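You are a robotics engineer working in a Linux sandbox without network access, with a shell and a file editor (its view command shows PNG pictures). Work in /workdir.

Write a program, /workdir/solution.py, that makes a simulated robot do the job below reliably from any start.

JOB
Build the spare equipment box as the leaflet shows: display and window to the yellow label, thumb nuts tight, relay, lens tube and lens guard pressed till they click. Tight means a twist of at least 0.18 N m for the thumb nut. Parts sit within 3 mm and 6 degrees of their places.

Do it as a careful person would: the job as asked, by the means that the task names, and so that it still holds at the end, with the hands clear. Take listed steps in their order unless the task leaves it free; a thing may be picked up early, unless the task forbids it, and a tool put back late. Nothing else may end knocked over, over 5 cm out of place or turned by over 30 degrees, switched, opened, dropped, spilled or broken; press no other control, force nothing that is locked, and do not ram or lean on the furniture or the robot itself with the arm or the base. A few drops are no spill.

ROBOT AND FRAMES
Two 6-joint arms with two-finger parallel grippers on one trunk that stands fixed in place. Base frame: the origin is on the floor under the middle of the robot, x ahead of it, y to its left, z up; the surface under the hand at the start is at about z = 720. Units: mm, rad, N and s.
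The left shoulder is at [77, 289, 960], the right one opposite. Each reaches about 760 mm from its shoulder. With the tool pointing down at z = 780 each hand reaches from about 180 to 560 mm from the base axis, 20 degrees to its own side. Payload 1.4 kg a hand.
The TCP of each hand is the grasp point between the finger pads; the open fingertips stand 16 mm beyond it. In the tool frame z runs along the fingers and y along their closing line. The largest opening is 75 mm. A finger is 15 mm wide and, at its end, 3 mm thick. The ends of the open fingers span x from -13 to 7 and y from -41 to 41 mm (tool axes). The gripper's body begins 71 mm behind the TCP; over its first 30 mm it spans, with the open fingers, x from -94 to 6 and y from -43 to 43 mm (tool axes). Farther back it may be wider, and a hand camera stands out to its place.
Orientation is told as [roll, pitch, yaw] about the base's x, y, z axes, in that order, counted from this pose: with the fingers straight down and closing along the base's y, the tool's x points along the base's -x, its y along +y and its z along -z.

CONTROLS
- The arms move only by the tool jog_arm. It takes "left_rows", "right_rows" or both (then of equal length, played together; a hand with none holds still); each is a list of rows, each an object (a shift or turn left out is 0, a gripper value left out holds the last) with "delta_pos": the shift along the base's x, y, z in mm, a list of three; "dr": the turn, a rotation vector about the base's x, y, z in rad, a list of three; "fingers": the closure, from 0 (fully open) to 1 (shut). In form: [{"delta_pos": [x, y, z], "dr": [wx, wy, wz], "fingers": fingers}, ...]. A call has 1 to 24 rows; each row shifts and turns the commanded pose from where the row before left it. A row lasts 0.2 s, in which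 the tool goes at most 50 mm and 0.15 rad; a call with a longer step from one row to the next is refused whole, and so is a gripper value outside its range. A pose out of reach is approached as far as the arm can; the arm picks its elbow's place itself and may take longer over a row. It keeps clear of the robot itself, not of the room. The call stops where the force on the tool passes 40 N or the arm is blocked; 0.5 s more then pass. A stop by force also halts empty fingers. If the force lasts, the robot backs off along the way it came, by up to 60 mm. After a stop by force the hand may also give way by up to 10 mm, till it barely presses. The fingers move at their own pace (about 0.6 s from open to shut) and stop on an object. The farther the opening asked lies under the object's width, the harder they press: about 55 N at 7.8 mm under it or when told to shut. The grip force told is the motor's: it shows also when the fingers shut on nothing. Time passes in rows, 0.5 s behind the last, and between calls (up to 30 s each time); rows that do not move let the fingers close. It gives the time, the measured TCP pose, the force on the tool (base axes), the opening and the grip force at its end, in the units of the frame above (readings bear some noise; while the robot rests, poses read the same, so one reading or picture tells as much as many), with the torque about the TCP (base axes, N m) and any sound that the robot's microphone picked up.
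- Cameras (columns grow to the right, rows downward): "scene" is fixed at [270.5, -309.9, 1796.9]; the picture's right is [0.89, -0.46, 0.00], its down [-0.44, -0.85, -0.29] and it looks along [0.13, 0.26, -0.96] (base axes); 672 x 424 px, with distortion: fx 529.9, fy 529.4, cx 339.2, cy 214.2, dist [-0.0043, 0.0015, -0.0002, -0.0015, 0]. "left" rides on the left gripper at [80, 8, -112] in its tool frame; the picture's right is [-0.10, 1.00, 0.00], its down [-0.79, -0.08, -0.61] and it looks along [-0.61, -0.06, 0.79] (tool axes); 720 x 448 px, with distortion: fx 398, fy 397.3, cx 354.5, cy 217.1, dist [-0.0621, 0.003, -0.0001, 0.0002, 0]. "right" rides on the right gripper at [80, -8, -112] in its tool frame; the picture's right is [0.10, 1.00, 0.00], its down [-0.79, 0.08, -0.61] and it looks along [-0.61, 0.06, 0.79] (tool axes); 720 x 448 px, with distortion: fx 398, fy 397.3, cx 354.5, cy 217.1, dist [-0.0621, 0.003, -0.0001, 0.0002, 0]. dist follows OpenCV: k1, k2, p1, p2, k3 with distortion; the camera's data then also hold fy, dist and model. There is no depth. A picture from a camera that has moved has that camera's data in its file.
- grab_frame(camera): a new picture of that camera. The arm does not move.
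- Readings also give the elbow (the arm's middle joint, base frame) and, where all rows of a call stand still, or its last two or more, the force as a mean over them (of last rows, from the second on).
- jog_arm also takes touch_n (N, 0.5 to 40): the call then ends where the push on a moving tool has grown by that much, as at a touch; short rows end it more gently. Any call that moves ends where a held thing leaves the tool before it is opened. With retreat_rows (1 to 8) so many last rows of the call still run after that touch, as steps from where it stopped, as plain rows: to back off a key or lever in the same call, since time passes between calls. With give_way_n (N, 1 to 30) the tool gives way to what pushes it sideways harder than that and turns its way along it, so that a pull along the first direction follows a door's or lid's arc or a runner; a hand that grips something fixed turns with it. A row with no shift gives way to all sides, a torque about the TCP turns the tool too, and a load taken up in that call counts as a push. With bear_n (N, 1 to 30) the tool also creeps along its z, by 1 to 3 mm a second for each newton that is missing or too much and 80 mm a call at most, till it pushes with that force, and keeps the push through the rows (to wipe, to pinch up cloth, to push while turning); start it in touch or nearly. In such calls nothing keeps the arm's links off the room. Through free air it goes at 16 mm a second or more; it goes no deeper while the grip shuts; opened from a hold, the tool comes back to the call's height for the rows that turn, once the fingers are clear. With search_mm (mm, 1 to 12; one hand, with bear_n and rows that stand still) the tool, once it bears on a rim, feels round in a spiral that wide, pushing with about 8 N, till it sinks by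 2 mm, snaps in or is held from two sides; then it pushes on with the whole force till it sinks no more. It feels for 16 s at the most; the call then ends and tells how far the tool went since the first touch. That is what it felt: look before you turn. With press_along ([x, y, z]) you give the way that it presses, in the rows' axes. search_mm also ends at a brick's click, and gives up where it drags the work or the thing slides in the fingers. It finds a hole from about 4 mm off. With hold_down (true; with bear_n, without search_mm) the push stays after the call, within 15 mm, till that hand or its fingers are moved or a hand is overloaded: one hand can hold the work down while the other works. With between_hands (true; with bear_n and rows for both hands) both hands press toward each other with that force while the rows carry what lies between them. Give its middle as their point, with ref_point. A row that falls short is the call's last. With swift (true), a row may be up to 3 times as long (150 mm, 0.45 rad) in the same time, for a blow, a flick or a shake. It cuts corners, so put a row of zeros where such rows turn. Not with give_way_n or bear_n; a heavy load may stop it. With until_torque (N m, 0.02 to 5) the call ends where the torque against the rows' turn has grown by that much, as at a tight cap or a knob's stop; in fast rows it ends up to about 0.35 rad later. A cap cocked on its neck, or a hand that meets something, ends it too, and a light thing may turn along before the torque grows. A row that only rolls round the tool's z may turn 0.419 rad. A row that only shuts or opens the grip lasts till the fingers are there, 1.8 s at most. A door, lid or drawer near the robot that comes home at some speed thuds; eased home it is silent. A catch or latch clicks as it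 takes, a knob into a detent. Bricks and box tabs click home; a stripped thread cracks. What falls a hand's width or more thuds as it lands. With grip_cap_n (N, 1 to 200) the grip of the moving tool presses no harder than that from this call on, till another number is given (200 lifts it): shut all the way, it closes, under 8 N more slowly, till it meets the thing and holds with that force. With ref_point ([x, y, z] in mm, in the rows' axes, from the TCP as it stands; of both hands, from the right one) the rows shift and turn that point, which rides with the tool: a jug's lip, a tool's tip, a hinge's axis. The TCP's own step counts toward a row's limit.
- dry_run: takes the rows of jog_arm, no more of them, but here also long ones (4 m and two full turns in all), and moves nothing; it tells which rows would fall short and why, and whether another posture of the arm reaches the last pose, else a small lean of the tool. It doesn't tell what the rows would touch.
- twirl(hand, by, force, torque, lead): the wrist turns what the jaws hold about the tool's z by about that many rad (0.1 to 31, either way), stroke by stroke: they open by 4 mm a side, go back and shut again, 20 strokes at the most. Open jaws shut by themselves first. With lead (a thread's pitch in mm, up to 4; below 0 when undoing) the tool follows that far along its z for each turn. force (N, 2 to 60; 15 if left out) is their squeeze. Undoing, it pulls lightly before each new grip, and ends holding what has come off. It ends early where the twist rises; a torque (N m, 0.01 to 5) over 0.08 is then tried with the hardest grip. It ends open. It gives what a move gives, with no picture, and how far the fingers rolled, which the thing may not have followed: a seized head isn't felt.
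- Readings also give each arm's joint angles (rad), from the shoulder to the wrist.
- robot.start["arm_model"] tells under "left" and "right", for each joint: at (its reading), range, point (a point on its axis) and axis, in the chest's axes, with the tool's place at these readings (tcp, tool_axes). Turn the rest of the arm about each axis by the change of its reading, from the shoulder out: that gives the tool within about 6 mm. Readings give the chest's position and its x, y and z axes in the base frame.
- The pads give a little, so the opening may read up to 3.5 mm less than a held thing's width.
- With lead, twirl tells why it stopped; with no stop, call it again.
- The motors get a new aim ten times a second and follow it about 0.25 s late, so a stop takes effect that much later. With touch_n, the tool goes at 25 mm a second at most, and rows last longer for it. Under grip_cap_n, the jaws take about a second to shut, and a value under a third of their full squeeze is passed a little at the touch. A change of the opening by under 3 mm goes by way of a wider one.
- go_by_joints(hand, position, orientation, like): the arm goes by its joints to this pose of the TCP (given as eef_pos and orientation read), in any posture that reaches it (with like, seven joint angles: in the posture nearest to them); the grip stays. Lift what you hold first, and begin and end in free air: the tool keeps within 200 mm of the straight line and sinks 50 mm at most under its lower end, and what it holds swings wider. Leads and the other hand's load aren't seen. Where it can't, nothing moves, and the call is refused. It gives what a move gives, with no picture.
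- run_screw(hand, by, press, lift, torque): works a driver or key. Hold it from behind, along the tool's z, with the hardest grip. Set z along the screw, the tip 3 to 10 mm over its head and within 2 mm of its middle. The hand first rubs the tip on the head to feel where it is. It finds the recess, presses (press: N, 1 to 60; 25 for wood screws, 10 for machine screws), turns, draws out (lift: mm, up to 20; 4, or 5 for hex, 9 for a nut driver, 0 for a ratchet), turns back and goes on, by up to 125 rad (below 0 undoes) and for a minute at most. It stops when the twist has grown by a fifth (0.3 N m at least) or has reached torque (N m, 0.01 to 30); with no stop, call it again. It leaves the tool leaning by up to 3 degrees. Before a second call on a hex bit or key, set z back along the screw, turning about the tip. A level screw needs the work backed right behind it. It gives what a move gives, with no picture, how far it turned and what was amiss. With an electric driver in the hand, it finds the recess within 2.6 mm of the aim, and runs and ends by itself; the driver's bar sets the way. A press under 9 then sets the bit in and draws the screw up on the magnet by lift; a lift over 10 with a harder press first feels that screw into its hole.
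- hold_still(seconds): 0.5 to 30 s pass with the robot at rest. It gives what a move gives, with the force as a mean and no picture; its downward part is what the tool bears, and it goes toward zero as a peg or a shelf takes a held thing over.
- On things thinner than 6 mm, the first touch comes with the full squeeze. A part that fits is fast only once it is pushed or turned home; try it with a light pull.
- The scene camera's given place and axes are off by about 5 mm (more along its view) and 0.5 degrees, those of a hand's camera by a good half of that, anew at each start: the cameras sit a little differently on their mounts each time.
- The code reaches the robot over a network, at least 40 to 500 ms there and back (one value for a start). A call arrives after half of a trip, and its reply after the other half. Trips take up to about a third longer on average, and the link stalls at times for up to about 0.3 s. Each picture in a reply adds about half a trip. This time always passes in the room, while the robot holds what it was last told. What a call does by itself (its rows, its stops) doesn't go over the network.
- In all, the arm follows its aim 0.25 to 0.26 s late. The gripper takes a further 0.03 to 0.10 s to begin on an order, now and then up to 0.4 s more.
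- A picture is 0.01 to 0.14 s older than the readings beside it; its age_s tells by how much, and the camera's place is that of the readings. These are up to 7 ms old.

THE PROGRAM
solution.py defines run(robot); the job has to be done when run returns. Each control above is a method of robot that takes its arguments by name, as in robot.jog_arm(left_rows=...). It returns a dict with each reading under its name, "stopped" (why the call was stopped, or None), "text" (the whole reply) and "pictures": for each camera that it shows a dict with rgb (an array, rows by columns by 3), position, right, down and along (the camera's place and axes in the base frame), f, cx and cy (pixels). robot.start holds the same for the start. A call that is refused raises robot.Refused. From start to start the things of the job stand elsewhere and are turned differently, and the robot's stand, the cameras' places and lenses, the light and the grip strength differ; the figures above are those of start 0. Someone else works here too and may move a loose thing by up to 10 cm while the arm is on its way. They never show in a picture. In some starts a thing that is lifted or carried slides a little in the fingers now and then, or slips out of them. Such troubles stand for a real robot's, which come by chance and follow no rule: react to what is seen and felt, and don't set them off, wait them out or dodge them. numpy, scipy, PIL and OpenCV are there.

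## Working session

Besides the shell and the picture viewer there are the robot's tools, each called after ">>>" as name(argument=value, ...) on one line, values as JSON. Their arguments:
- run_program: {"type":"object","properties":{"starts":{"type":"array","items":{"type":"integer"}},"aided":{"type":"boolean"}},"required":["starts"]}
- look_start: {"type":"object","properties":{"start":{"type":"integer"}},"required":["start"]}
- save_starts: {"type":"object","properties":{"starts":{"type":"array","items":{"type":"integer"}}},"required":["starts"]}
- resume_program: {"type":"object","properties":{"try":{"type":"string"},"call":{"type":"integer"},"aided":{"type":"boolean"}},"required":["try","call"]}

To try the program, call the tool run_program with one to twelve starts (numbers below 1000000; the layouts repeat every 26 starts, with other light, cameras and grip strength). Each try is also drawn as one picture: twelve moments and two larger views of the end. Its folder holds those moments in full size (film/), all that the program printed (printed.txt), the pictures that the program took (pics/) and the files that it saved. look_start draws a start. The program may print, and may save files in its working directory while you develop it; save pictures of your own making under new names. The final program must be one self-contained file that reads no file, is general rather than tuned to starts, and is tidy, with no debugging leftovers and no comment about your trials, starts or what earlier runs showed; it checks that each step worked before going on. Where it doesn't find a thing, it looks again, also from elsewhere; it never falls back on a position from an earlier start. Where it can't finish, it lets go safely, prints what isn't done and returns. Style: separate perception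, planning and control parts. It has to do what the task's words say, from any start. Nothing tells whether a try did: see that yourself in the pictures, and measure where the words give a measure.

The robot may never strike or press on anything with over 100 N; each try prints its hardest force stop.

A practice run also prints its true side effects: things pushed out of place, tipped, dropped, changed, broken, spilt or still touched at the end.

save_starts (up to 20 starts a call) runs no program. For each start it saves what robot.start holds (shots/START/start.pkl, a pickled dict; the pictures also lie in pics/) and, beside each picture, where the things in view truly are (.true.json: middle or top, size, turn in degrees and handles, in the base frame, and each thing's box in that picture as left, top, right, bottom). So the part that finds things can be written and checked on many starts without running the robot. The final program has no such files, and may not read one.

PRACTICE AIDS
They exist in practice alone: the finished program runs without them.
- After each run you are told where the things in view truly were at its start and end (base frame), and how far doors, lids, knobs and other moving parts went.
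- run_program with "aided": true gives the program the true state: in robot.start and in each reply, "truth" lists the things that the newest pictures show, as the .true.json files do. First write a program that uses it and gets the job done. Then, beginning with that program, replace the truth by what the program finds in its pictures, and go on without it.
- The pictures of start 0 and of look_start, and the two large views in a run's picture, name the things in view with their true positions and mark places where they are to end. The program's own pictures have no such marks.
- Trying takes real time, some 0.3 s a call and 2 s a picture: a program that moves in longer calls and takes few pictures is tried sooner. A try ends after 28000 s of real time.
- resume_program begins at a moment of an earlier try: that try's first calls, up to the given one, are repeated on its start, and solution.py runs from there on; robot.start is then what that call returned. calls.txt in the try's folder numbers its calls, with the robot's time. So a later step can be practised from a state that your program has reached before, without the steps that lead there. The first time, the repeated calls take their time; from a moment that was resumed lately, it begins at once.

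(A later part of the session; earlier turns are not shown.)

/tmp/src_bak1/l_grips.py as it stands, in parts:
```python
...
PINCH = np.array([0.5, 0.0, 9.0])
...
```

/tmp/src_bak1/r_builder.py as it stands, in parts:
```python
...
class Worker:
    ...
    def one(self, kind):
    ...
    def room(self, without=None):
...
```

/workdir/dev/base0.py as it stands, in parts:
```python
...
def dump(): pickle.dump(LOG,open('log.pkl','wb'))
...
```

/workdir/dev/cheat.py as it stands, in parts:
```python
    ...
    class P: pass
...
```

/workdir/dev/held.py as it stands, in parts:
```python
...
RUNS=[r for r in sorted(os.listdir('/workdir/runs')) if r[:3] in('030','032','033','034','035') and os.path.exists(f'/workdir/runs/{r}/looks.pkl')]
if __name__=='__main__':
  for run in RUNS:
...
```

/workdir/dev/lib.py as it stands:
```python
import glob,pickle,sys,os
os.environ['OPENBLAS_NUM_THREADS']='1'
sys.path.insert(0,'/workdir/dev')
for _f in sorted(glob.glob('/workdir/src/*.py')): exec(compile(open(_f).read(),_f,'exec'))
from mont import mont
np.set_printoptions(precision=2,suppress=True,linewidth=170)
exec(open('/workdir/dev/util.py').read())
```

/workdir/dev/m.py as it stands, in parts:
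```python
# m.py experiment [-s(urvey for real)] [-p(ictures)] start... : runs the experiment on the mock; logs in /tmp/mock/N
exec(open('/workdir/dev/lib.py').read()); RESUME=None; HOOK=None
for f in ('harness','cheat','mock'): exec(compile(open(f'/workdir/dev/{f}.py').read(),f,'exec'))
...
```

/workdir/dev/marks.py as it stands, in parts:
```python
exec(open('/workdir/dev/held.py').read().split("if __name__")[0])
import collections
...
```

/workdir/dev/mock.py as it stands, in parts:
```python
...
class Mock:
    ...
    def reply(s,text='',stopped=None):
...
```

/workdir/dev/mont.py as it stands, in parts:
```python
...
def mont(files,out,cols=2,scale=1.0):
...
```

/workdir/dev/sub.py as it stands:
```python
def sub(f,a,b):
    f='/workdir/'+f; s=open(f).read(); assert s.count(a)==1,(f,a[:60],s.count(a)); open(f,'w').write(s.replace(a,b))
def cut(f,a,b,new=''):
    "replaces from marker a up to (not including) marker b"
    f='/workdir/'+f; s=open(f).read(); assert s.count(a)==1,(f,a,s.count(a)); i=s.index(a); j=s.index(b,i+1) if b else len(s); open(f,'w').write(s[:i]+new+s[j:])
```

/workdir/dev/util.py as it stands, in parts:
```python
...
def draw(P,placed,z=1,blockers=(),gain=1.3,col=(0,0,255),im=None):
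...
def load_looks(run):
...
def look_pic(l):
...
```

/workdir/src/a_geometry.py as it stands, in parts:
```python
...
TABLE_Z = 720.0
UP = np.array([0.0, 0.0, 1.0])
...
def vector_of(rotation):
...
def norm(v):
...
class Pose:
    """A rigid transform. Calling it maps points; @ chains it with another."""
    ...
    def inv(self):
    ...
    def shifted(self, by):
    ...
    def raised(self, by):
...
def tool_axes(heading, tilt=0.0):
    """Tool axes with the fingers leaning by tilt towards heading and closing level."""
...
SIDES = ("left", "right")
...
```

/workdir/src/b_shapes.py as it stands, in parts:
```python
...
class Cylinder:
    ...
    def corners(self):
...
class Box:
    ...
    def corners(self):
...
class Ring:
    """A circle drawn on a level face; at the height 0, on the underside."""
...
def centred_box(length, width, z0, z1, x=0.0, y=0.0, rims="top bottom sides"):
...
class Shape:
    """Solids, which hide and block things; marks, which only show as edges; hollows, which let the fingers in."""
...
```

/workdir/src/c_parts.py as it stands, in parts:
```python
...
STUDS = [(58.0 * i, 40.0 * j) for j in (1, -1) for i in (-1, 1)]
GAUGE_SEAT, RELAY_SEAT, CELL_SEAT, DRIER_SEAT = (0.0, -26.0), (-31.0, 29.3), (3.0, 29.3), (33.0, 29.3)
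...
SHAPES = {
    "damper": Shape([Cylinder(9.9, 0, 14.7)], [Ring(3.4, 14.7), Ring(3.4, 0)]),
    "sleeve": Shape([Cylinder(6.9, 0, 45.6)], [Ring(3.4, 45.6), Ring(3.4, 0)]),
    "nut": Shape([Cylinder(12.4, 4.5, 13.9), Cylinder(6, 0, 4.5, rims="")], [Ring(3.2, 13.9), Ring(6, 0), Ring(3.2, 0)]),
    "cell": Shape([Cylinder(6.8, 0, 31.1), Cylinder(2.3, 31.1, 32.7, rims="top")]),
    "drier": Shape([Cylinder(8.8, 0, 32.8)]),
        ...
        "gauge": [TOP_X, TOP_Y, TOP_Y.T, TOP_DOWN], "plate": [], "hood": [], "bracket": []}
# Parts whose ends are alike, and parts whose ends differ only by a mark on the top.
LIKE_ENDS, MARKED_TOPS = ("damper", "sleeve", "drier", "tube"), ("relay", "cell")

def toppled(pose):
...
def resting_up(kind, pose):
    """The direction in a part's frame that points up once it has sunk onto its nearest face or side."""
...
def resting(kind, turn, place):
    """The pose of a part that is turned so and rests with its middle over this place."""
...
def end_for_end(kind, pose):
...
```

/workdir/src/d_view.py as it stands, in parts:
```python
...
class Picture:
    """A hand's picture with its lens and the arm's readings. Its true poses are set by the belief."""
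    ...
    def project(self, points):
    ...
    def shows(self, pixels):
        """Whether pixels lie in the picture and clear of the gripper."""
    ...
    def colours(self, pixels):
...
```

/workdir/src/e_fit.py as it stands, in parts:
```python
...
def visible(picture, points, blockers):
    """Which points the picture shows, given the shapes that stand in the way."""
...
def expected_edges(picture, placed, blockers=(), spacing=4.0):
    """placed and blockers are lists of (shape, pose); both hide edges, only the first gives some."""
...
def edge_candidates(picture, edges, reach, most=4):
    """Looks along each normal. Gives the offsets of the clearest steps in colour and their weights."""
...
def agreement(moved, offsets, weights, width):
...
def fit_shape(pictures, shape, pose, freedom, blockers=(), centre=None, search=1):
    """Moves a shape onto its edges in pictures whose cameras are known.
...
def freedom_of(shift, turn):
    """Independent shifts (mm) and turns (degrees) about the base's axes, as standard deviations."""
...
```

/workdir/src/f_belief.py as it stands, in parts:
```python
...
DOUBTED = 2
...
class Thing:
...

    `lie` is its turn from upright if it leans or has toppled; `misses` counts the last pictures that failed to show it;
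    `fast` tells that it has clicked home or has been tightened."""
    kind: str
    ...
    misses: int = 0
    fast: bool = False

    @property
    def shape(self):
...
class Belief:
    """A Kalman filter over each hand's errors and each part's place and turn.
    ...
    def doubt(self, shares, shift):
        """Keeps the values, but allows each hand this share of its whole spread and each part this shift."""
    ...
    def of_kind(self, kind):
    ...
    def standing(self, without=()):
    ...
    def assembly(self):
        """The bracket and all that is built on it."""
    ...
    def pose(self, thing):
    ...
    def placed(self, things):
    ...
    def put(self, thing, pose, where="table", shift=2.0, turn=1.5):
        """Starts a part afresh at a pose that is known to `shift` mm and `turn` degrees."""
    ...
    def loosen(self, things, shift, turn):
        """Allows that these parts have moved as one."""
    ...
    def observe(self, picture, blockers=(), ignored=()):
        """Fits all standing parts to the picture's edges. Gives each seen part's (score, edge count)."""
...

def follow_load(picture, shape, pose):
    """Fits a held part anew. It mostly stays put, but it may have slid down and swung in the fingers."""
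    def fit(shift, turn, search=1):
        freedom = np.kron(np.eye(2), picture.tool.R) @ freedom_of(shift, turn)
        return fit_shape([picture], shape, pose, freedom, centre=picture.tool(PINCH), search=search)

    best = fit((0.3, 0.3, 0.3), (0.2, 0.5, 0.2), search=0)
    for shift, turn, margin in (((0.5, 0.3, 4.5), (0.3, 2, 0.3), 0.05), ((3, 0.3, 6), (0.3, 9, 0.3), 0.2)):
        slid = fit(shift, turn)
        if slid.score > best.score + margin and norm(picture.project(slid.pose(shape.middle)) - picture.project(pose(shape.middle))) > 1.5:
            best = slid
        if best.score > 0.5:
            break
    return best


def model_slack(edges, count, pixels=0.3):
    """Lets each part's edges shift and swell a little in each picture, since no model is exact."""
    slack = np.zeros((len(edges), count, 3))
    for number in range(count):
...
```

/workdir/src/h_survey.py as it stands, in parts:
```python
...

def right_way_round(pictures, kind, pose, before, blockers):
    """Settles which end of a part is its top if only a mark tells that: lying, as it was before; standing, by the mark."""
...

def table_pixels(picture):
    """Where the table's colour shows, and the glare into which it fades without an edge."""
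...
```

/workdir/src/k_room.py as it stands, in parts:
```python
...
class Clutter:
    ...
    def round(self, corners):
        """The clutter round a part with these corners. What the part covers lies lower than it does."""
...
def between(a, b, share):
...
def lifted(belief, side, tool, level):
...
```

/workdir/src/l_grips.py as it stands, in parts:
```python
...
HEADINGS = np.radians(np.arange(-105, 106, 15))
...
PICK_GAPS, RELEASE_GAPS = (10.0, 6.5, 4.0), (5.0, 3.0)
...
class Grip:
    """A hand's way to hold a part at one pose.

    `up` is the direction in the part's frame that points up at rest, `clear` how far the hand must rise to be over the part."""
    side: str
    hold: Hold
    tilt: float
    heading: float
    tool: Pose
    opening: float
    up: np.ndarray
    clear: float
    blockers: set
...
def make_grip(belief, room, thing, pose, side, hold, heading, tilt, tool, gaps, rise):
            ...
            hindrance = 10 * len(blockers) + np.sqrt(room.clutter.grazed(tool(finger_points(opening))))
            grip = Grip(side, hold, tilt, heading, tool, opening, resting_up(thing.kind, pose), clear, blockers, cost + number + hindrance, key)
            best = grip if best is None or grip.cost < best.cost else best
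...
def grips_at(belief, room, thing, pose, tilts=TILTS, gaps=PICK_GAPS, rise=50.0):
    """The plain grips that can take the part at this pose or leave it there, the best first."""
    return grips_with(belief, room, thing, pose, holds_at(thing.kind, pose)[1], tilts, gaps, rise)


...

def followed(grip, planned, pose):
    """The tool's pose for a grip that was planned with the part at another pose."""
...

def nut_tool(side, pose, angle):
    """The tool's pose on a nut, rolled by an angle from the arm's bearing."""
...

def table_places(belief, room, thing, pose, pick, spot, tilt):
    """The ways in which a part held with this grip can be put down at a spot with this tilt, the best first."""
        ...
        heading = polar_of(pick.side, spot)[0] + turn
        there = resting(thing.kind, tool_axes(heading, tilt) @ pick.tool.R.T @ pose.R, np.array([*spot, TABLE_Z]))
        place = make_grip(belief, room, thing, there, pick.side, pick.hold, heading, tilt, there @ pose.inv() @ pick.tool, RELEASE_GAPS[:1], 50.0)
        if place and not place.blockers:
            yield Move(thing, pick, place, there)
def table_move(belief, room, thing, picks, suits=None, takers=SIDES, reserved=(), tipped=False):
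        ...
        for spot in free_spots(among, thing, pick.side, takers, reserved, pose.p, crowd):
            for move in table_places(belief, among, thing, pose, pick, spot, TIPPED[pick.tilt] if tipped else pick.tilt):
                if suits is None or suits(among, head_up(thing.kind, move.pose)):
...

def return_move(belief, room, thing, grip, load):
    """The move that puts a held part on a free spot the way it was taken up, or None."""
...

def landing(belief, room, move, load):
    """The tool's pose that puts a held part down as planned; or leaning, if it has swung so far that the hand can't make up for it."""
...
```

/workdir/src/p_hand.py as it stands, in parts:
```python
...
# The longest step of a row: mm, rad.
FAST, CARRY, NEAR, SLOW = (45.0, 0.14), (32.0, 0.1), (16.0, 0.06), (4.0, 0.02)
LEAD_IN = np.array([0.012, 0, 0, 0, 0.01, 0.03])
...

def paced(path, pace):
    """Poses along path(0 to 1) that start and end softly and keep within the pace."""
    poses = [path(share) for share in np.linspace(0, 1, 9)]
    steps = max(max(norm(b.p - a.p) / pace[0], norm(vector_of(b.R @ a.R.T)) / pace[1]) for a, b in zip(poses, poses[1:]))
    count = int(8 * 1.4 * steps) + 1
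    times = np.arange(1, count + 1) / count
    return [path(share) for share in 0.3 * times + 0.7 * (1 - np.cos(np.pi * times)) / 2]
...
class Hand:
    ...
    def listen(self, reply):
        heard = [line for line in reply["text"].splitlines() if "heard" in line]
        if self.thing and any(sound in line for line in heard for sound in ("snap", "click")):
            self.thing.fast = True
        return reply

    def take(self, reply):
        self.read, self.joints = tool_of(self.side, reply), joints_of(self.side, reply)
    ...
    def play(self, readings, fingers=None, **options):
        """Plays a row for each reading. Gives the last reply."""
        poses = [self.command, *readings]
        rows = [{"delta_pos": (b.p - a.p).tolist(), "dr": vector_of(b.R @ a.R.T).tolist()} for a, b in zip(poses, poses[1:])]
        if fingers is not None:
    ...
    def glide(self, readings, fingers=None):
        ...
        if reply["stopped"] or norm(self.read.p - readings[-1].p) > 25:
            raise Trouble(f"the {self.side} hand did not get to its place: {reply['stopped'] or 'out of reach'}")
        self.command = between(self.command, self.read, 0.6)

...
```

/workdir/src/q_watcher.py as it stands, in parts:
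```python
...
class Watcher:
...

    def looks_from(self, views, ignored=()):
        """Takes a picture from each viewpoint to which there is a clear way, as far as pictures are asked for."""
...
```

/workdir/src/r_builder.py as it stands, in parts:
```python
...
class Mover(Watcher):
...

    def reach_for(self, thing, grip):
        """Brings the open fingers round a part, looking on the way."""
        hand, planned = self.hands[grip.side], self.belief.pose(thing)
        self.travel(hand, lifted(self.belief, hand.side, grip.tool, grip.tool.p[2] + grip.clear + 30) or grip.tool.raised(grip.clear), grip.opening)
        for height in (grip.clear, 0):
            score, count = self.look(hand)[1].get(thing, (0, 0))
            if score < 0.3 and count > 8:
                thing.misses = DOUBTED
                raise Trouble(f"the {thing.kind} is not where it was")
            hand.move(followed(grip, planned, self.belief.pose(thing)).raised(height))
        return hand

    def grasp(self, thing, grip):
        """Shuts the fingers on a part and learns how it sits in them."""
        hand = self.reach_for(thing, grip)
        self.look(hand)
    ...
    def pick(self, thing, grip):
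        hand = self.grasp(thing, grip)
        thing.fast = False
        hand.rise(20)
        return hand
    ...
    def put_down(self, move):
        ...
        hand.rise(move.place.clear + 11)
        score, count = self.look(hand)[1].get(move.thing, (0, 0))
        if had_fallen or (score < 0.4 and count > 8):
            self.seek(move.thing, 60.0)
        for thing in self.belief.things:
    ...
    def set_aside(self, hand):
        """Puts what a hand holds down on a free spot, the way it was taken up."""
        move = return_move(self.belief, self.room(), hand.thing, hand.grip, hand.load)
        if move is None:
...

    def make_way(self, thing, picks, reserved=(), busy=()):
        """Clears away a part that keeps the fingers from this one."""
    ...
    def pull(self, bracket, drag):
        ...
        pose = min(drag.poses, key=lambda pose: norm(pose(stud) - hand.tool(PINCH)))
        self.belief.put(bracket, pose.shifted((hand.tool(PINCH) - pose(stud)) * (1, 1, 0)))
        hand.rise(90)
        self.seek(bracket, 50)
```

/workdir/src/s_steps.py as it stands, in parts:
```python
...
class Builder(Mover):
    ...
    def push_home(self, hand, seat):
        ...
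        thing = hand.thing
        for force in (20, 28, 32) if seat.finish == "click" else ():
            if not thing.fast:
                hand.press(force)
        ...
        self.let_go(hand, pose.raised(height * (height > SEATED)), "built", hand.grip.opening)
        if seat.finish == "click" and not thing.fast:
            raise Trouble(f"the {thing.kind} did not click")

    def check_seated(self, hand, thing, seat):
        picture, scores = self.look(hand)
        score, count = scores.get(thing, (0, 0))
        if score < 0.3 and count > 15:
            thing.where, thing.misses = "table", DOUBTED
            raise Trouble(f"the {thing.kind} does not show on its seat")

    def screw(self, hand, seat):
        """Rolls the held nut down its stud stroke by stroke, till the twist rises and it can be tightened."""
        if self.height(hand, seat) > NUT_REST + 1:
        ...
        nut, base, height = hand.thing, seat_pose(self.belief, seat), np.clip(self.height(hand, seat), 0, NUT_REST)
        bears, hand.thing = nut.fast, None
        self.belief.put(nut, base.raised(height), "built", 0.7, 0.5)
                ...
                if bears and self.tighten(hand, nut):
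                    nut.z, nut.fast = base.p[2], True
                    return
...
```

```bash
cd /workdir; grep -h "heard" runs/03*/log.txt | grep -o "heard: [a-z, ]*" | sort | uniq -c; grep -n "def tipping" -A8 src/a_geometry.py; grep -n "resting_up\|levelled" src/*.py | cut -c1-140; cat dev/g.py dev/f.py dev/m.py; python - <<'EOF'
import sys; sys.path.insert(0,'/workdir/dev')
from sub import *
# 1. following the load
cut('src/f_belief.py','def follow_load(','def model_slack(','''def follow_load(picture, shape, pose):
    """Fits a held part anew. It mostly stays put, but it may have slid down in the fingers, and a wide one may have swung."""
    def in_hand(shift, turn):
        return np.kron(np.eye(2), picture.tool.R) @ freedom_of(shift, turn)

    wide = shape.radius > 30
    best = fit_shape([picture], shape, pose, in_hand(0.3, (0.2, 0.5 if wide else 0.2, 0.2)), centre=picture.tool(PINCH), search=0)
    slides = [(in_hand((0.5, 0.3, 4.5), (0.3, 2, 0.3)), 0.05), (in_hand((3, 0.3, 6), (0.3, 9, 0.3)), 0.2)]
    for freedom, margin in slides if wide else [(freedom_of((0.3, 0.3, 4.5), 0.2), 0.05)]:
        slid = fit_shape([picture], shape, pose, freedom, centre=picture.tool(PINCH))
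        before, after = pose(shape.middle), slid.pose(shape.middle)
        if slid.score > best.score + margin + 0.2 * (after[2] > before[2]) and norm(picture.project(after) - picture.project(before)) > 1.5:
            best = slid
        if best.score > 0.5:
            break
    return best


''')
# 2. putting a held part back
sub('src/l_grips.py','''    """A hand's way to hold a part at one pose.

    `up` is the direction in the part's frame that points up at rest, `clear` how far the hand must rise to be over the part."""
    side: str
    hold: Hold
    tilt: float
    heading: float
    tool: Pose
    opening: float
    up: np.ndarray
''','''    """A hand's way to hold a part at one pose. `clear` is how far the hand must rise to be over the part."""
    side: str
    hold: Hold
    tilt: float
    heading: float
    pose: Pose
    tool: Pose
    opening: float
''')
sub('src/l_grips.py',"Grip(side, hold, tilt, heading, tool, opening, resting_up(thing.kind, pose), clear,","Grip(side, hold, tilt, heading, pose, tool, opening, clear,")
cut('src/l_grips.py','def return_move(','def landing(','''def return_move(belief, room, thing, grip):
    """The move that puts a held part on a free spot the way it was taken up; or else back where it was."""
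    spots = free_spots(room, thing, grip.side, [grip.side], (), grip.pose.p, most=30)
    moves = (move for spot in spots for move in table_places(belief, room, thing, grip, spot, grip.tilt))
    return next(moves, Move(thing, grip, grip, grip.pose))


''')
sub('src/l_grips.py',"def table_places(belief, room, thing, pose, pick, spot, tilt):","def table_places(belief, room, thing, pick, spot, tilt):")
sub('src/l_grips.py','''        there = resting(thing.kind, tool_axes(heading, tilt) @ pick.tool.R.T @ pose.R, np.array([*spot, TABLE_Z]))
        place = make_grip(belief, room, thing, there, pick.side, pick.hold, heading, tilt, there @ pose.inv() @ pick.tool, RELEASE_GAPS[:1], 50.0)
''','''        there = resting(thing.kind, tool_axes(heading, tilt) @ load.R, np.array([*spot, TABLE_Z]))
        place = make_grip(belief, room, thing, there, pick.side, pick.hold, heading, tilt, there @ load.inv(), RELEASE_GAPS[:1], 50.0)
''')
sub('src/l_grips.py','''the best first."""
    for turn in sorted(HEADINGS, key=abs):''','''the best first."""
    load = pick.tool.inv() @ pick.pose
    for turn in sorted(HEADINGS, key=abs):''')
sub('src/l_grips.py',"table_places(belief, among, thing, pose, pick, spot,","table_places(belief, among, thing, pick, spot,")
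cut('src/l_grips.py','def followed(','def nut_tool(','''def followed(grip, pose):
    """The tool's pose for a grip when the part is at this pose instead of the planned one."""
    if grip.hold.across is None:
        return grip.tool.shifted(pose((*grip.hold.at, 0)) - grip.pose((*grip.hold.at, 0)))
    return pose @ grip.pose.inv() @ grip.tool


''')
cut('src/r_builder.py','        move = return_move(','    def make_way(','''        self.put_down(return_move(self.belief, self.room(), hand.thing, hand.grip))

''')
EOF
```

```text
      1 heard: pop
     36 heard: snap
      1 heard: snap 
      1 heard: snap, snap
     35 heard: thud
      2 heard: thud 
62:def tipping(a, b):
63-    """The least turn that takes the direction a to the direction b."""
64-    axis = np.cross(a, b)
65-    return rot_of(unit(axis) * np.arctan2(norm(axis), a @ b))
66-
67-
68-class Pose:
69-    """A rigid transform. Calling it maps points; @ chains it with another."""
70-
src/c_parts.py:66:def resting_up(kind, pose):
src/c_parts.py:74:def levelled(kind, pose):
src/c_parts.py:76:    turn = tipping(pose.R @ resting_up(kind, pose), UP)
src/g_detect.py:242:    if norm(vector_of(pose.R @ levelled(kind, pose).R.T)) < 0.035 + 1.5 / shape.reach:
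src/g_detect.py:243:        pose = levelled(kind, pose)
src/h_survey.py:129:        starts += [pose.moved((0, 0, 0, *np.pi * pose.R @ resting_up(kind, pose)), pose(thing.shape.middle)) for pose in
src/l_grips.py:72:    level = levelled(kind, pose)
src/l_grips.py:109:            grip = Grip(side, hold, tilt, heading, tool, opening, resting_up(thing.kind, pose), clear, blockers, cost + n
src/l_grips.py:168:            if after.lean < levelled(thing.kind, pose).lean - 0.7:
# mock: every few lifts the part slips out and topples
exec(open('/workdir/dev/f.py').read())
def HOOK(s,d):
    h=s.held[d]
    if h and h[0][0]!='bracket' and footing(h[0][0],h[0][1])[2]>TABLE_Z+35 and not hasattr(s,'seen'+str(id(h[0]))):
        setattr(s,'seen'+str(id(h[0])),1)
        if s.rng.random()<0.6:
            lies=LIES[h[0][0]]; s.slip(d,lies[s.rng.integers(len(lies))] if lies else None); return True
trace_all()
def with_ck(name,tag):
    f=getattr(Builder,name)
    def g(self,*a):
        r=f(self,*a)
        if D.save: self.refusal,keep=None,self.refusal; self.stage=name; checkpoint(self,tag(*a)); self.refusal=keep
        return r
    setattr(Builder,name,g)
with_ck('survey',lambda:'survey'); with_ck('draw_bracket',lambda:'drawn'); with_ck('fit',lambda s:s.kind)
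def run(robot):
    robot=Spy(robot)
    try:
        if RESUME:
            W=restore(robot); W.refusal=robot.Refused; Builder.survey=lambda s:None
            if W.stage=='fit': Builder.draw_bracket=lambda s:None; W.todo.pop(0)
        else: W=Builder(robot)
        D.worker=W; work(W)
    except Exception: note(traceback.format_exc()); print('CRASH',traceback.format_exc()[-300:])
    print(f'calls {D.calls} pics {D.npic} cpu {time.process_time():.0f} troubles',list(dict.fromkeys(D.troubles))[:12])
# m.py experiment [-s(urvey for real)] [-p(ictures)] start... : runs the experiment on the mock; logs in /tmp/mock/N
exec(open('/workdir/dev/lib.py').read()); RESUME=None; HOOK=None
for f in ('harness','cheat','mock'): exec(compile(open(f'/workdir/dev/{f}.py').read(),f,'exec'))
if '-s' not in sys.argv: Watcher.survey=quick_survey
D.save='-p' in sys.argv
if '-1' in sys.argv: Builder.persist.__kwdefaults__['tries']=1
if '-b' in sys.argv: go_blind(); patch_look=lambda W:None
exec(compile(open(sys.argv[1]).read(),sys.argv[1],'exec'))
import shutil
for n in [int(a) for a in sys.argv[2:] if a[0]!='-']:
    shutil.rmtree(f'/tmp/mock/{n}',ignore_errors=True); os.makedirs(f'/tmp/mock/{n}'); os.chdir(f'/tmp/mock/{n}'); D.out=None; D.calls=D.npic=D.depth=0; D.troubles=[]; t0=time.process_time()
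    M=mock_for(26+n%26,n); M.hook=HOOK; buf=io.StringIO(); sys.stdout=buf; run(M); sys.stdout=sys.__stdout__; out=buf.getvalue().split('\n')
    D.worker.refusal=None; open('end.z','wb').write(zlib.compress(dumps((D.worker,0)))); cv2.imwrite('end.png',plan_picture(D.worker,D.worker.todo[0].kind if D.worker.todo else None))
    print(n,'built',sum(bool(t[2]) for t in M.things),'t',round(M.t),'cpu',round(time.process_time()-t0),M.events[:8],out[0].split('Not f')[0] if len(out)>2 else '',out[-2],flush=True)
```

```bash
cd /workdir; python - <<'EOF'
import sys; sys.path.insert(0,'/workdir/dev')
from sub import *
cut('src/r_builder.py','    def reach_for(','    def grasp(','''    def reach_for(self, thing, grip):
        """Brings the open fingers round a part, looking on the way."""
        hand = self.hands[grip.side]
        self.travel(hand, lifted(self.belief, hand.side, grip.tool, grip.tool.p[2] + grip.clear + 30) or grip.tool.raised(grip.clear), grip.opening)
        pictures = [self.confirm(hand, thing)]
        hand.move(followed(grip, self.belief.pose(thing)).raised(grip.clear))
        pictures.append(self.confirm(hand, thing))
        pose = self.belief.pose(thing)
        if shows_foot(pictures, thing.kind, pose, self.belief.placed(self.belief.standing([thing]))):
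            self.belief.put(thing, end_for_end(thing.kind, pose))
            raise Trouble(f"the {thing.kind} stands on its head")
        hand.move(followed(grip, pose))
        return hand

''')
sub('src/r_builder.py','''        thing.fast = False
''','''        thing.clicks = min(thing.clicks, 0)
''')
sub('src/r_builder.py','''        score, count = self.look(hand)[1].get(move.thing, (0, 0))
        if had_fallen or (score < 0.4 and count > 8):
''','''        score, count = self.look(hand)[1].get(move.thing, (0, 0))
        if had_fallen or (score < 0.45 and count > 8):
''')
sub('src/r_builder.py','''(1, 1, 0)))
        hand.rise(90)
''','''(1, 1, 0)))
        bracket.misses = DOUBTED
        hand.rise(90)
''')
sub('src/q_watcher.py','''    def looks_from(''','''    def confirm(self, hand, thing):
        """Gives a picture that shows a part where it is believed to be, or within some millimetres of that."""
        for least in (0.3, 0.36):
            picture, scores = self.look(hand)
            score, count = scores.get(thing, (0, 0))
            if score > least or count < 10:
                return picture
            self.belief.loosen(self.belief.assembly() if thing.kind == "bracket" else [thing], 2.0, 1.5)
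        thing.misses = DOUBTED
        raise Trouble(f"the {thing.kind} is not where it was")

    def looks_from(''')
cut('src/s_steps.py','    def check_seated(','    def screw(','''    def check_seated(self, hand, thing, seat):
        """Looks whether the part that was let go stands on its seat. Till then it counts as loose."""
        thing.where = "table"
        self.confirm(hand, thing)
        if occupant(self.belief, seat) is not thing:
            raise Trouble(f"the {thing.kind} is not on its seat")
        thing.where = "built"

''')
cut('src/h_survey.py','def right_way_round(','def table_pixels(','''def shows_foot(pictures, kind, pose, blockers):
    """Whether a part that seems upright lacks the mark on its top, and so stands on its head."""
    if kind not in MARKED_TOPS or toppled(pose):
        return False
    patch = pose([(x, y, SHAPES[kind].height) for x, y in itertools.product(np.linspace(-3.5, 3.5, 12), repeat=2)])
    uneven = [np.log(p.colours(p.project(patch)) + 6).std(0).max() for p in pictures
              if p.focal[0] * (p.pose.p[2] - patch[0, 2]) / norm(p.pose.p - patch[0]) ** 2 > 1 and visible(p, patch, blockers).all()]
    return max(uneven, default=1.0) < MARKED_TOPS[kind]


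def right_way_round(pictures, kind, pose, before, blockers):
    """Settles which end of a part is its top if only a mark tells that: lying, as it was before; standing, by the mark."""
    swapped = kind in MARKED_TOPS and toppled(pose) and pose.R[:2, 2] @ before.R[:2, 2] < -0.5
    return end_for_end(kind, pose) if swapped or shows_foot(pictures, kind, pose, blockers) else pose


''')
sub('src/c_parts.py','''# Parts whose ends are alike, and parts whose ends differ only by a mark on the top.
LIKE_ENDS, MARKED_TOPS = ("damper", "sleeve", "drier", "tube"), ("relay", "cell")''','''# Parts whose ends are alike; and parts whose ends differ only by a mark on the top, with the least contrast that it has.
LIKE_ENDS, MARKED_TOPS = ("damper", "sleeve", "drier", "tube"), {"relay": 0.06, "cell": 0.1}''')
# clicks
sub('src/f_belief.py','''    `fast` tells that it has clicked home or has been tightened."""''','''    `clicks` counts what was heard to click home, less what popped loose, while it was held."""''')
sub('src/f_belief.py','''    fast: bool = False
''','''    clicks: int = 0
    tight: bool = False
''')
cut('src/p_hand.py','        heard = [line','        return reply\n\n    def take','''        heard = "".join(line for line in reply["text"].splitlines() if "heard" in line)
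        if self.thing:
            self.thing.clicks += heard.count("snap") + heard.count("click") - heard.count("pop")
''')
sub('src/s_steps.py','''(20, 28, 32) if seat.finish == "click" else ():
            if not thing.fast:''','''(20, 26, 30) if seat.finish == "click" else ():
            if thing.clicks < 1:''')
sub('src/s_steps.py','"click" and not thing.fast:','"click" and thing.clicks < 1:')
sub('src/s_steps.py','bears, hand.thing = nut.fast, None','bears, hand.thing = nut.tight, None')
sub('src/s_steps.py','nut.z, nut.fast = base','nut.z, nut.tight = base')
# rows that are too long; the robot's body
sub('src/p_hand.py','''        """Plays a row for each reading. Gives the last reply."""
        poses = [self.command, *readings]
''','''        """Plays a row for each reading, or more where one would be too long. Gives the last reply."""
        poses = [self.command]
        for a, b in zip([self.command, *readings], readings):
            count = int(rows_between(a, b, LONGEST)) + 1
            poses += [between(a, b, (n + 1) / count) for n in range(count)]
''')
sub('src/p_hand.py','''FAST, CARRY, NEAR, SLOW = (45.0, 0.14),''','''LONGEST, FAST, CARRY, NEAR, SLOW = (49.5, 0.149), (45.0, 0.14),''')
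sub('src/p_hand.py','''def paced(path, pace):''','''def rows_between(a, b, pace):
    return max(norm(b.p - a.p) / pace[0], norm(vector_of(b.R @ a.R.T)) / pace[1])


def paced(path, pace):''')
sub('src/p_hand.py','''    steps = max(max(norm(b.p - a.p) / pace[0], norm(vector_of(b.R @ a.R.T)) / pace[1]) for a, b in zip(poses, poses[1:]))
    count = int(8 * 1.4 * steps) + 1
''','''    count = int(8 * 1.4 * max(rows_between(a, b, pace) for a, b in zip(poses, poses[1:]))) + 1
''')
sub('src/p_hand.py','''> 25:
            raise Trouble(f"the {self.side} hand''','''> 25:
            if "robot's body" in reply["text"]:
                self.play([self.read.shifted((10, 0, 0))])
            raise Trouble(f"the {self.side} hand''')
EOF
grep -n "fast" src/*.py dev/cheat.py dev/mock.py dev/verify.py| cut -c1-150; cat dev/cheat.py | cut -c1-220
```

```text
src/n_leaflet.py:7:    """A part's place on another one, how far above it the two first meet, and how it is made fast."""
src/n_leaflet.py:59:    """By their keys, the grips with which a part can be held at this pose on its seat and made fast there."""
src/p_hand.py:28:    """The readings after the first, with more rows wherever a nearly straight elbow would turn fast."""
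src/s_steps.py:49:        """Puts a part on its seat, or takes hold of the one that is there, and makes it fast."""
def trace_all():
    trace(Watcher,'survey','park','seek','search_table','adopt','face'); trace(Mover,'pick','put_down','clear_away','pull','set_aside','draw_bracket')
    trace(Builder,'fit','enter','push_home','screw','retake'); trace(Builder,'bring','sink','tighten',result=True); patch_look(Watcher)
def quick_survey(W):
    "mock only: takes the hands' errors and the places from the mock"
    M=W.hands['left'].robot.robot; B=W.belief
    for h in W.hands.values(): h.glide(h.swing(h.command,polar_tool(h.side,*PARK),FAST),0); h.parked=True
    B.mean[:48]=M.B.mean[:48]; B.doubt(dict.fromkeys(SIDES,0.1),1.0)
    M.order=[]
    for k,p,_ in M.things: t=[t for t in B.of_kind(k) if t.where=='lost'][0]; B.put(t,p,shift=1,turn=1); M.order.append(t)
    W.clutter=Clutter(*M.maps); W.table_colours=dict.fromkeys(SIDES,np.array([98,128,108.]))
def go_blind():
    "mock only: no pictures, the belief is set from the mock"
    def sync(W,all=False):
        M=W.hands['left'].robot.robot; B=W.belief
        for t,(k,p,_) in zip(M.order,M.things):
            if t.where=='held':
                for h in W.hands.values():
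                    if h.thing is t: h.seen_load=(h.tool@B.mount(h.side)).inv()@p
            elif t.where!='lost' or all: B.put(t,p,'table' if t.where=='lost' else t.where)
    class P: pass
    def look(W,hand,ignored=()):
        sync(W); p=P(); p.pose=hand.tool@W.belief.mount(hand.side); D.npic+=1; return p,{}
    def seek(W,thing,radius=0.0): sync(W,True)
    Watcher.look=look; Watcher.seek=seek
```

```bash
cd /workdir; python - <<'EOF'
import sys; sys.path.insert(0,'/workdir/dev')
from sub import *
sub('src/r_builder.py','score < 0.45 and','score < 0.4 and')
sub('src/s_steps.py','''is not thing:
            raise''','''is not thing:
            thing.misses = DOUBTED
            raise''')
sub('dev/cheat.py','    Watcher.look=look;','    globals()["shows_foot"]=lambda *a:False\n    Watcher.look=look;')
EOF
cat > /tmp/t.py <<'EOF'
exec(open('/workdir/dev/lib.py').read())
for run,call,kind in (('033_start79',558,'hood'),('033_start92',656,'hood'),('033_start92',681,'hood'),('033_start93',632,'hood'),('033_start103',1081,'nut'),('033_start79',82,'guard'),('033_start80',164,'damper')):
    l=[l for l in load_looks(run) if l['call']==call][0]; P=look_pic(l); B=Belief(); B.mean[:48]=l['mean'][:48]
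    for t,(k,w,p) in zip(B.things,l['things']): B.put(t,p,w)
    B.doubt(dict.fromkeys(SIDES,0.05),0.3); t=min(B.of_kind(kind),key=lambda t:norm(B.pose(t).p-P.tool.p)); p=B.pose(t)
    a=B.observe(P).get(t); B.loosen([t],2.0,1.5); b=B.observe(P).get(t); print(run,call,a,b,B.pose(t).p-p.p)
EOF
python /tmp/t.py
```

```text
033_start79 558 (0.4179319680690347, 158) (0.35449090234872876, 161) [-0.33 -2.14  0.  ]
033_start92 656 (0.28434851024088154, 204) (0.32859690587566065, 207) [-0.39 -0.12  0.  ]
033_start92 681 (0.30600327596945487, 160) (0.29974619603862696, 162) [0.13 0.97 0.  ]
033_start93 632 (0.1185693606062854, 188) (0.478575963567206, 187) [-4.42 -0.23  0.  ]
033_start103 1081 (0.6179630864228209, 73) (0.669427574172921, 73) [ 0.93 -0.92  0.  ]
033_start79 82 (0.01490954297381005, 84) (0.01467653351877778, 84) [0. 0. 0.]
033_start80 164 (0.5988323238770744, 76) (0.6463350673965645, 76) [-1.34 -0.86  0.  ]
```

```bash
cd /workdir; cat > /tmp/t.py <<'EOF'
exec(open('/workdir/dev/lib.py').read())
ims=[]
for run,call in (('033_start92',656),('033_start79',558),('033_start93',642)):
    l=[l for l in load_looks(run) if l['call']==call][0]; P=look_pic(l); p=[p for k,w,p in l['things'] if k=='hood'][0]
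    best=max((fit_shape([P],SHAPES['hood'],p.shifted((x,y,0)),freedom_of((1.5,1.5,0),(0,0,1))) for x in(-2,0,2) for y in (-2,0,2)),key=lambda f:f.score); print(best.score,best.pose.p-p.p)
    ims.append(draw(P,[(SHAPES['hood'],best.pose)],3,gain=1.0)[0:270*3,140*3:620*3])
cv2.imwrite('/tmp/a.png',np.vstack(ims[:2]))
EOF
python /tmp/t.py
```

```text
0.37437543069380036 [-1.   -0.49  0.  ]
0.4341614913528978 [-0.02  0.89  0.  ]
0.5778502738067475 [-0.02  0.04  0.  ]
```

View /tmp/a.png

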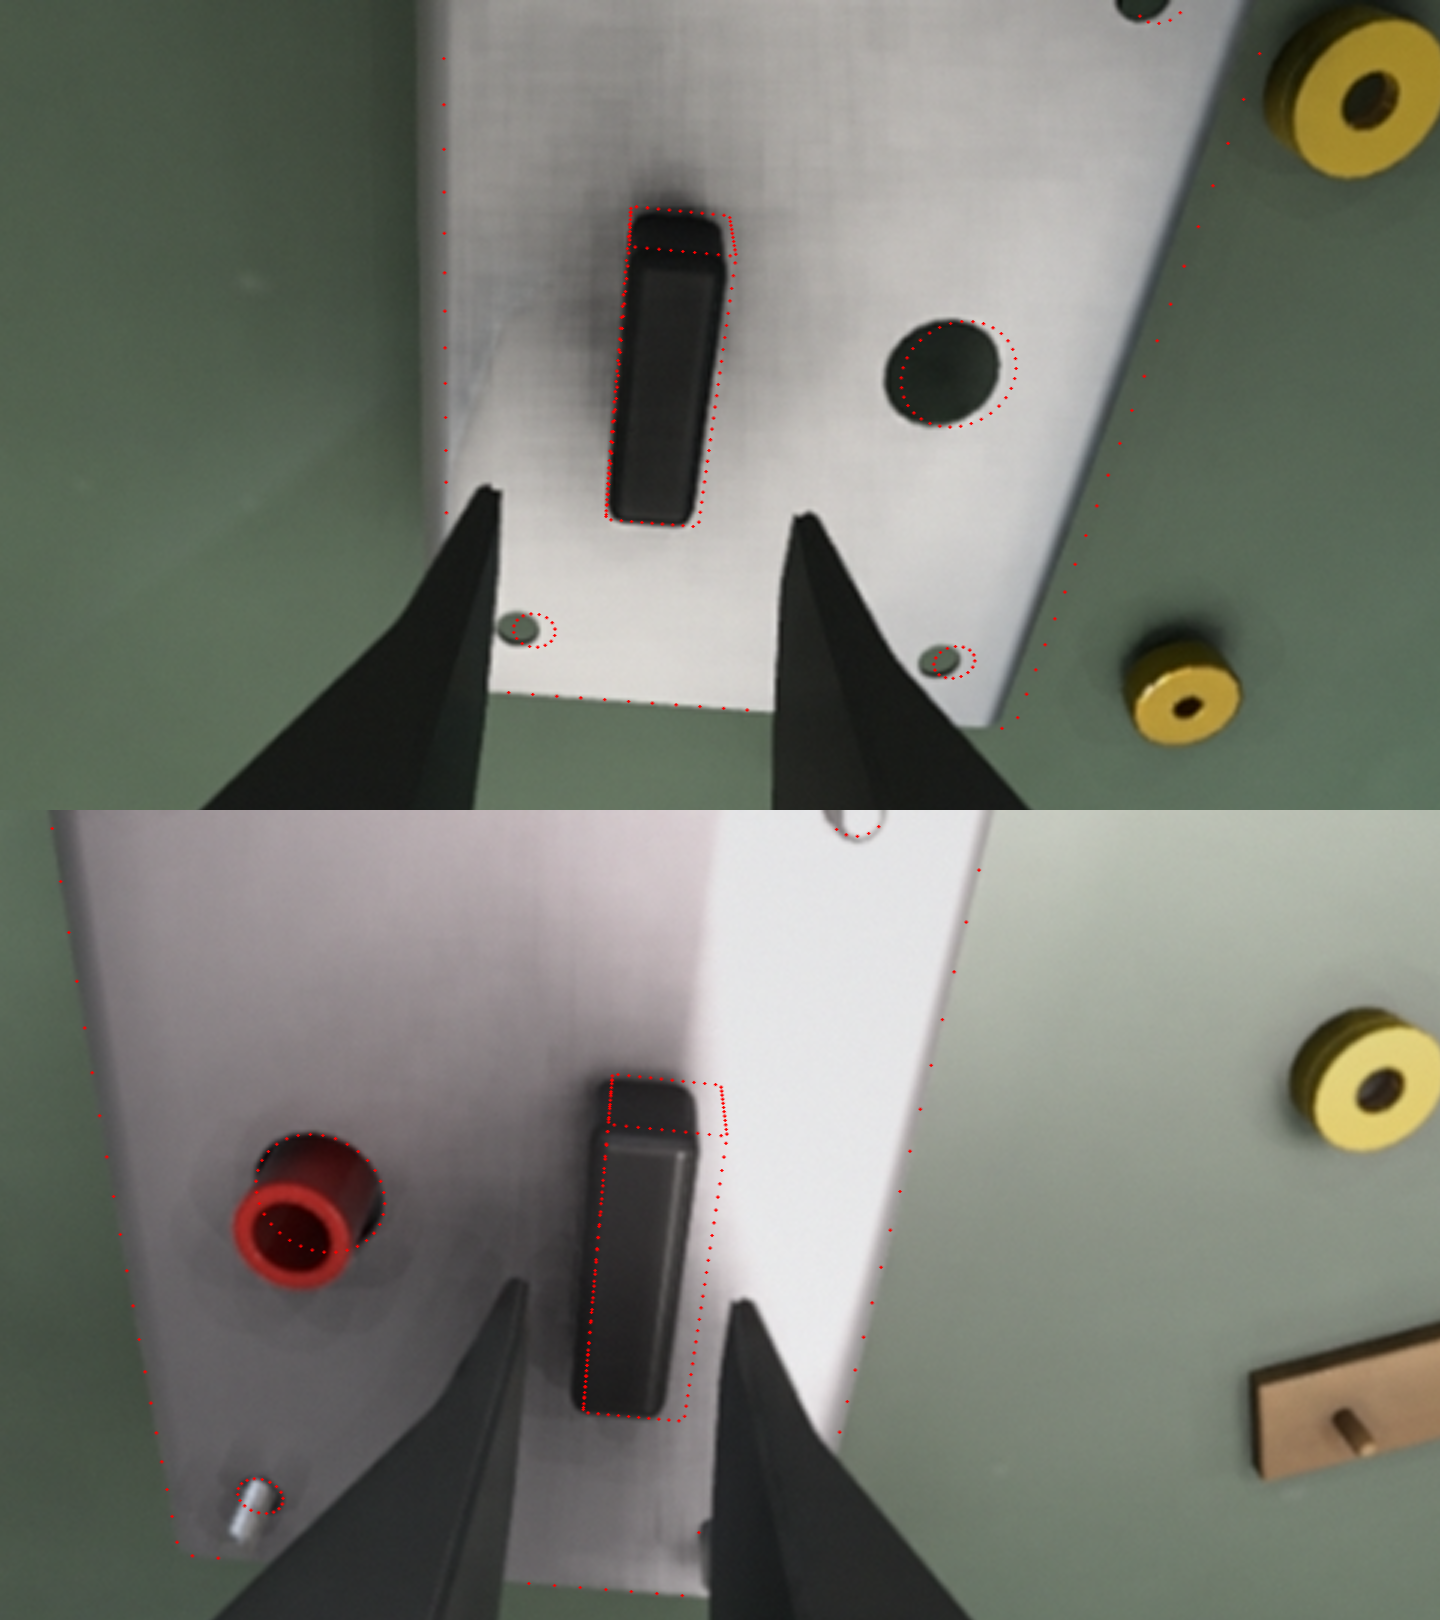

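```bash
cd /workdir; cat src/b_shapes.py | sed -n 1,148p | grep -n "class\|def \|rims" | head -40; cat > dev/hooddims.py <<'EOF'
exec(open('/workdir/dev/held.py').read().split("if __name__")[0])
def hood(L=147.2,W=112.3,Z=49.6,hl=43.6,hw=14.6,hz=66.9,hy=21.4,r=3.9,R=9.2,handle=True):
    return Shape([centred_box(L,W,0,Z,rims="top")]+[centred_box(hl,hw,Z,hz,0,hy)]*handle,[Ring(r,Z,x,y) for x,y in STUDS]+[Ring(R,Z,*GAUGE_SEAT)])
S=[]; bare=hood(handle=False); block=Shape([centred_box(48,20,49.6,68,0,20.5)])
for run in RUNS:
    n=0
    for l in load_looks(run)[30:]:
        (w,p),=[(w,p) for k,w,p in l['things'] if k=='hood']
        if w=='table' and p.lean<0.01 and not l['held'] and norm(l['pose'].p-p(50*UP))<290 and n<9:
            P=look_pic(l)
            if not P.shows(P.project(p((0,20,60)))[None]).all(): continue
            f=max((fit_shape([P],bare,p.shifted((x,y,0)),freedom_of((1.5,1.5,0.7),(0.15,0.15,1)),[(block,p)]) for x,y in((0,0),(2,0),(-2,0),(0,2),(0,-2))),key=lambda f:f.score)
            if f.score>0.55 and f.count>70: S.append((P,f.pose)); n+=1
print(len(S))
pickle.dump([(P.rgb,P.free,P.focal,P.centre,P.dist,P.pose.p,P.pose.R,p.p,p.R) for P,p in S],open('/tmp/hood.pkl','wb'))
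def score(part,**k):
    sh=hood(**k); tot=[]
    for P,p in S:
        e=expected_edges(P,[(sh,p)]); own=p.inv()(e.points); sel=(np.abs(own[:,0])<26)&(own[:,1]>5)&(own[:,1]<36); sel=sel if part=='handle' else ~sel
        o,w=edge_candidates(P,e,2.5); tot.append(agreement(np.zeros(len(e)),o,w,0.8)[sel].mean() if sel.any() else 0)
    return np.mean(tot)
cur=dict(hl=43.6,hw=14.6,hz=66.9,hy=21.4)
for hy in (21.4,20.5,20,19.5,19):
    print(hy,[[round(score('handle',hy=hy,hz=hz,hw=hw,hl=43),2) for hz in (65,66,67,68)] for hw in (13,14)])
EOF
time python dev/hooddims.py
```

```text
5:@dataclass
6:class Cylinder:
12:    rims: str = "top bottom sides"
14:    def edges(self, eye, step):
20:            if name in self.rims:
22:        if "sides" in self.rims:
27:    def span(self, start, way):
37:    def distance(self, points):
41:    def corners(self):
46:@dataclass
47:class Box:
50:    rims: str = "top bottom sides"
52:    def edges(self, eye, step):
58:            if name in self.rims and (seen[i, u] or seen[j, v]):
64:    def span(self, start, way):
68:    def distance(self, points):
72:    def corners(self):
75:    def skin(self, step):
82:@dataclass
83:class Ring:
90:    def edges(self, eye, step):
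95:def signed_length(*outside):
99:def line(a, b, step):
104:def arc(centre, r, middle, half, step):
111:def centred_box(length, width, z0, z1, x=0.0, y=0.0, rims="top bottom sides"):
112:    return Box((x - length / 2, y - width / 2, z0), (x + length / 2, y + width / 2, z1), rims)
115:class Shape:
118:    def __init__(self, solids, marks=(), hollows=()):
129:    def edges(self, eye, step):
135:    def hides(self, eye, points, depth=0.7):
144:    def distance(self, points):
145
21.4 [[np.float64(0.23), np.float64(0.27), np.float64(0.32), np.float64(0.3)], [np.float64(0.24), np.float64(0.31), np.float64(0.34), np.float64(0.31)]]
20.5 [[np.float64(0.24), np.float64(0.29), np.float64(0.35), np.float64(0.36)], [np.float64(0.21), np.float64(0.25), np.float64(0.33), np.float64(0.34)]]
20 [[np.float64(0.23), np.float64(0.25), np.float64(0.32), np.float64(0.38)], [np.float64(0.2), np.float64(0.22), np.float64(0.31), np.float64(0.33)]]
19.5 [[np.float64(0.25), np.float64(0.26), np.float64(0.34), np.float64(0.4)], [np.float64(0.23), np.float64(0.24), np.float64(0.32), np.float64(0.36)]]
19 [[np.float64(0.27), np.float64(0.29), np.float64(0.37), np.float64(0.43)], [np.float64(0.27), np.float64(0.29), np.float64(0.35), np.float64(0.41)]]
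real	1m19.864s
user	1m14.432s
sys	0m4.639s
```

```bash
cd /workdir; cat > /tmp/t.py <<'EOF'
exec(open('/workdir/dev/lib.py').read())
S=[]
for rgb,free,f,c,d,pp,pR,p,R in pickle.load(open('/tmp/hood.pkl','rb')):
    P=Picture.__new__(Picture); P.rgb,P.free,P.focal,P.centre,P.dist,P.pose=rgb,free,f,c,d,Pose(pp,pR); S.append((P,Pose(p,R)))
import scipy.optimize as so
# silhouette of the dark handle against the model's hull: per picture masks
def mask(P,p):
    u=P.project(p(centred_box(60,30,49.6,70,0,20).corners())); x0,y0=np.maximum(u.min(0).astype(int),0); x1,y1=u.max(0).astype(int)
    return x0,y0,x1,y1
ims=[]
for P,p in S[::5]:
    e=p.inv()(P.pose.p)-(0,20,60); az=np.degrees(np.arctan2(e[1],e[0]))
    im=draw(P,[(Shape([centred_box(43,13,49.6,68,0,19)],SHAPES['hood'].marks if hasattr(SHAPES['hood'],'marks') else ()),p)],3,gain=1.6); u=(P.project(p((0,19,60)))*3).astype(int); im=cv2.copyMakeBorder(im,200,200,200,200,0)[u[1]+0:u[1]+400,u[0]+0:u[0]+400]
    im=cv2.resize(im,(250,250),interpolation=cv2.INTER_AREA); cv2.putText(im,f'{az:.0f} {np.degrees(np.arctan2(e[2],norm(e[:2]))):.0f}',(2,14),0,0.5,(255,0,255),1); ims.append(im)
mont(ims[:24],'/tmp/a.png',6)
def score(v):
    hl,y0,y1,hz=v; sh=Shape([centred_box(hl,y1-y0,49.6,hz,0,(y0+y1)/2)]); tot=[]
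    for P,p in S[::2]:
        e=expected_edges(P,[(sh,p)])
        if len(e)>10: o,w=edge_candidates(P,e,2.5); tot.append(agreement(np.zeros(len(e)),o,w,1.0).mean())
    return np.mean(tot)
v=np.array([43,12.5,25.5,68.]); best=score(v)
for step in (1,0.5,0.25):
    moved=True
    while moved:
        moved=False
        for i,s in itertools.product(range(4),(-step,step)):
            w=v.copy(); w[i]+=s; sc=score(w)
            if sc>best: v,best,moved=w,sc,True
    print(v,best)
EOF
time python /tmp/t.py
```

```text
[43.  13.5 25.5 68. ] 0.5040445701930145
[42.5 12.5 25.5 68.5] 0.5375876609021978
[42.25 12.5  25.5  68.5 ] 0.5393665690797862
real	0m12.462s
user	0m12.229s
sys	0m0.212s
```

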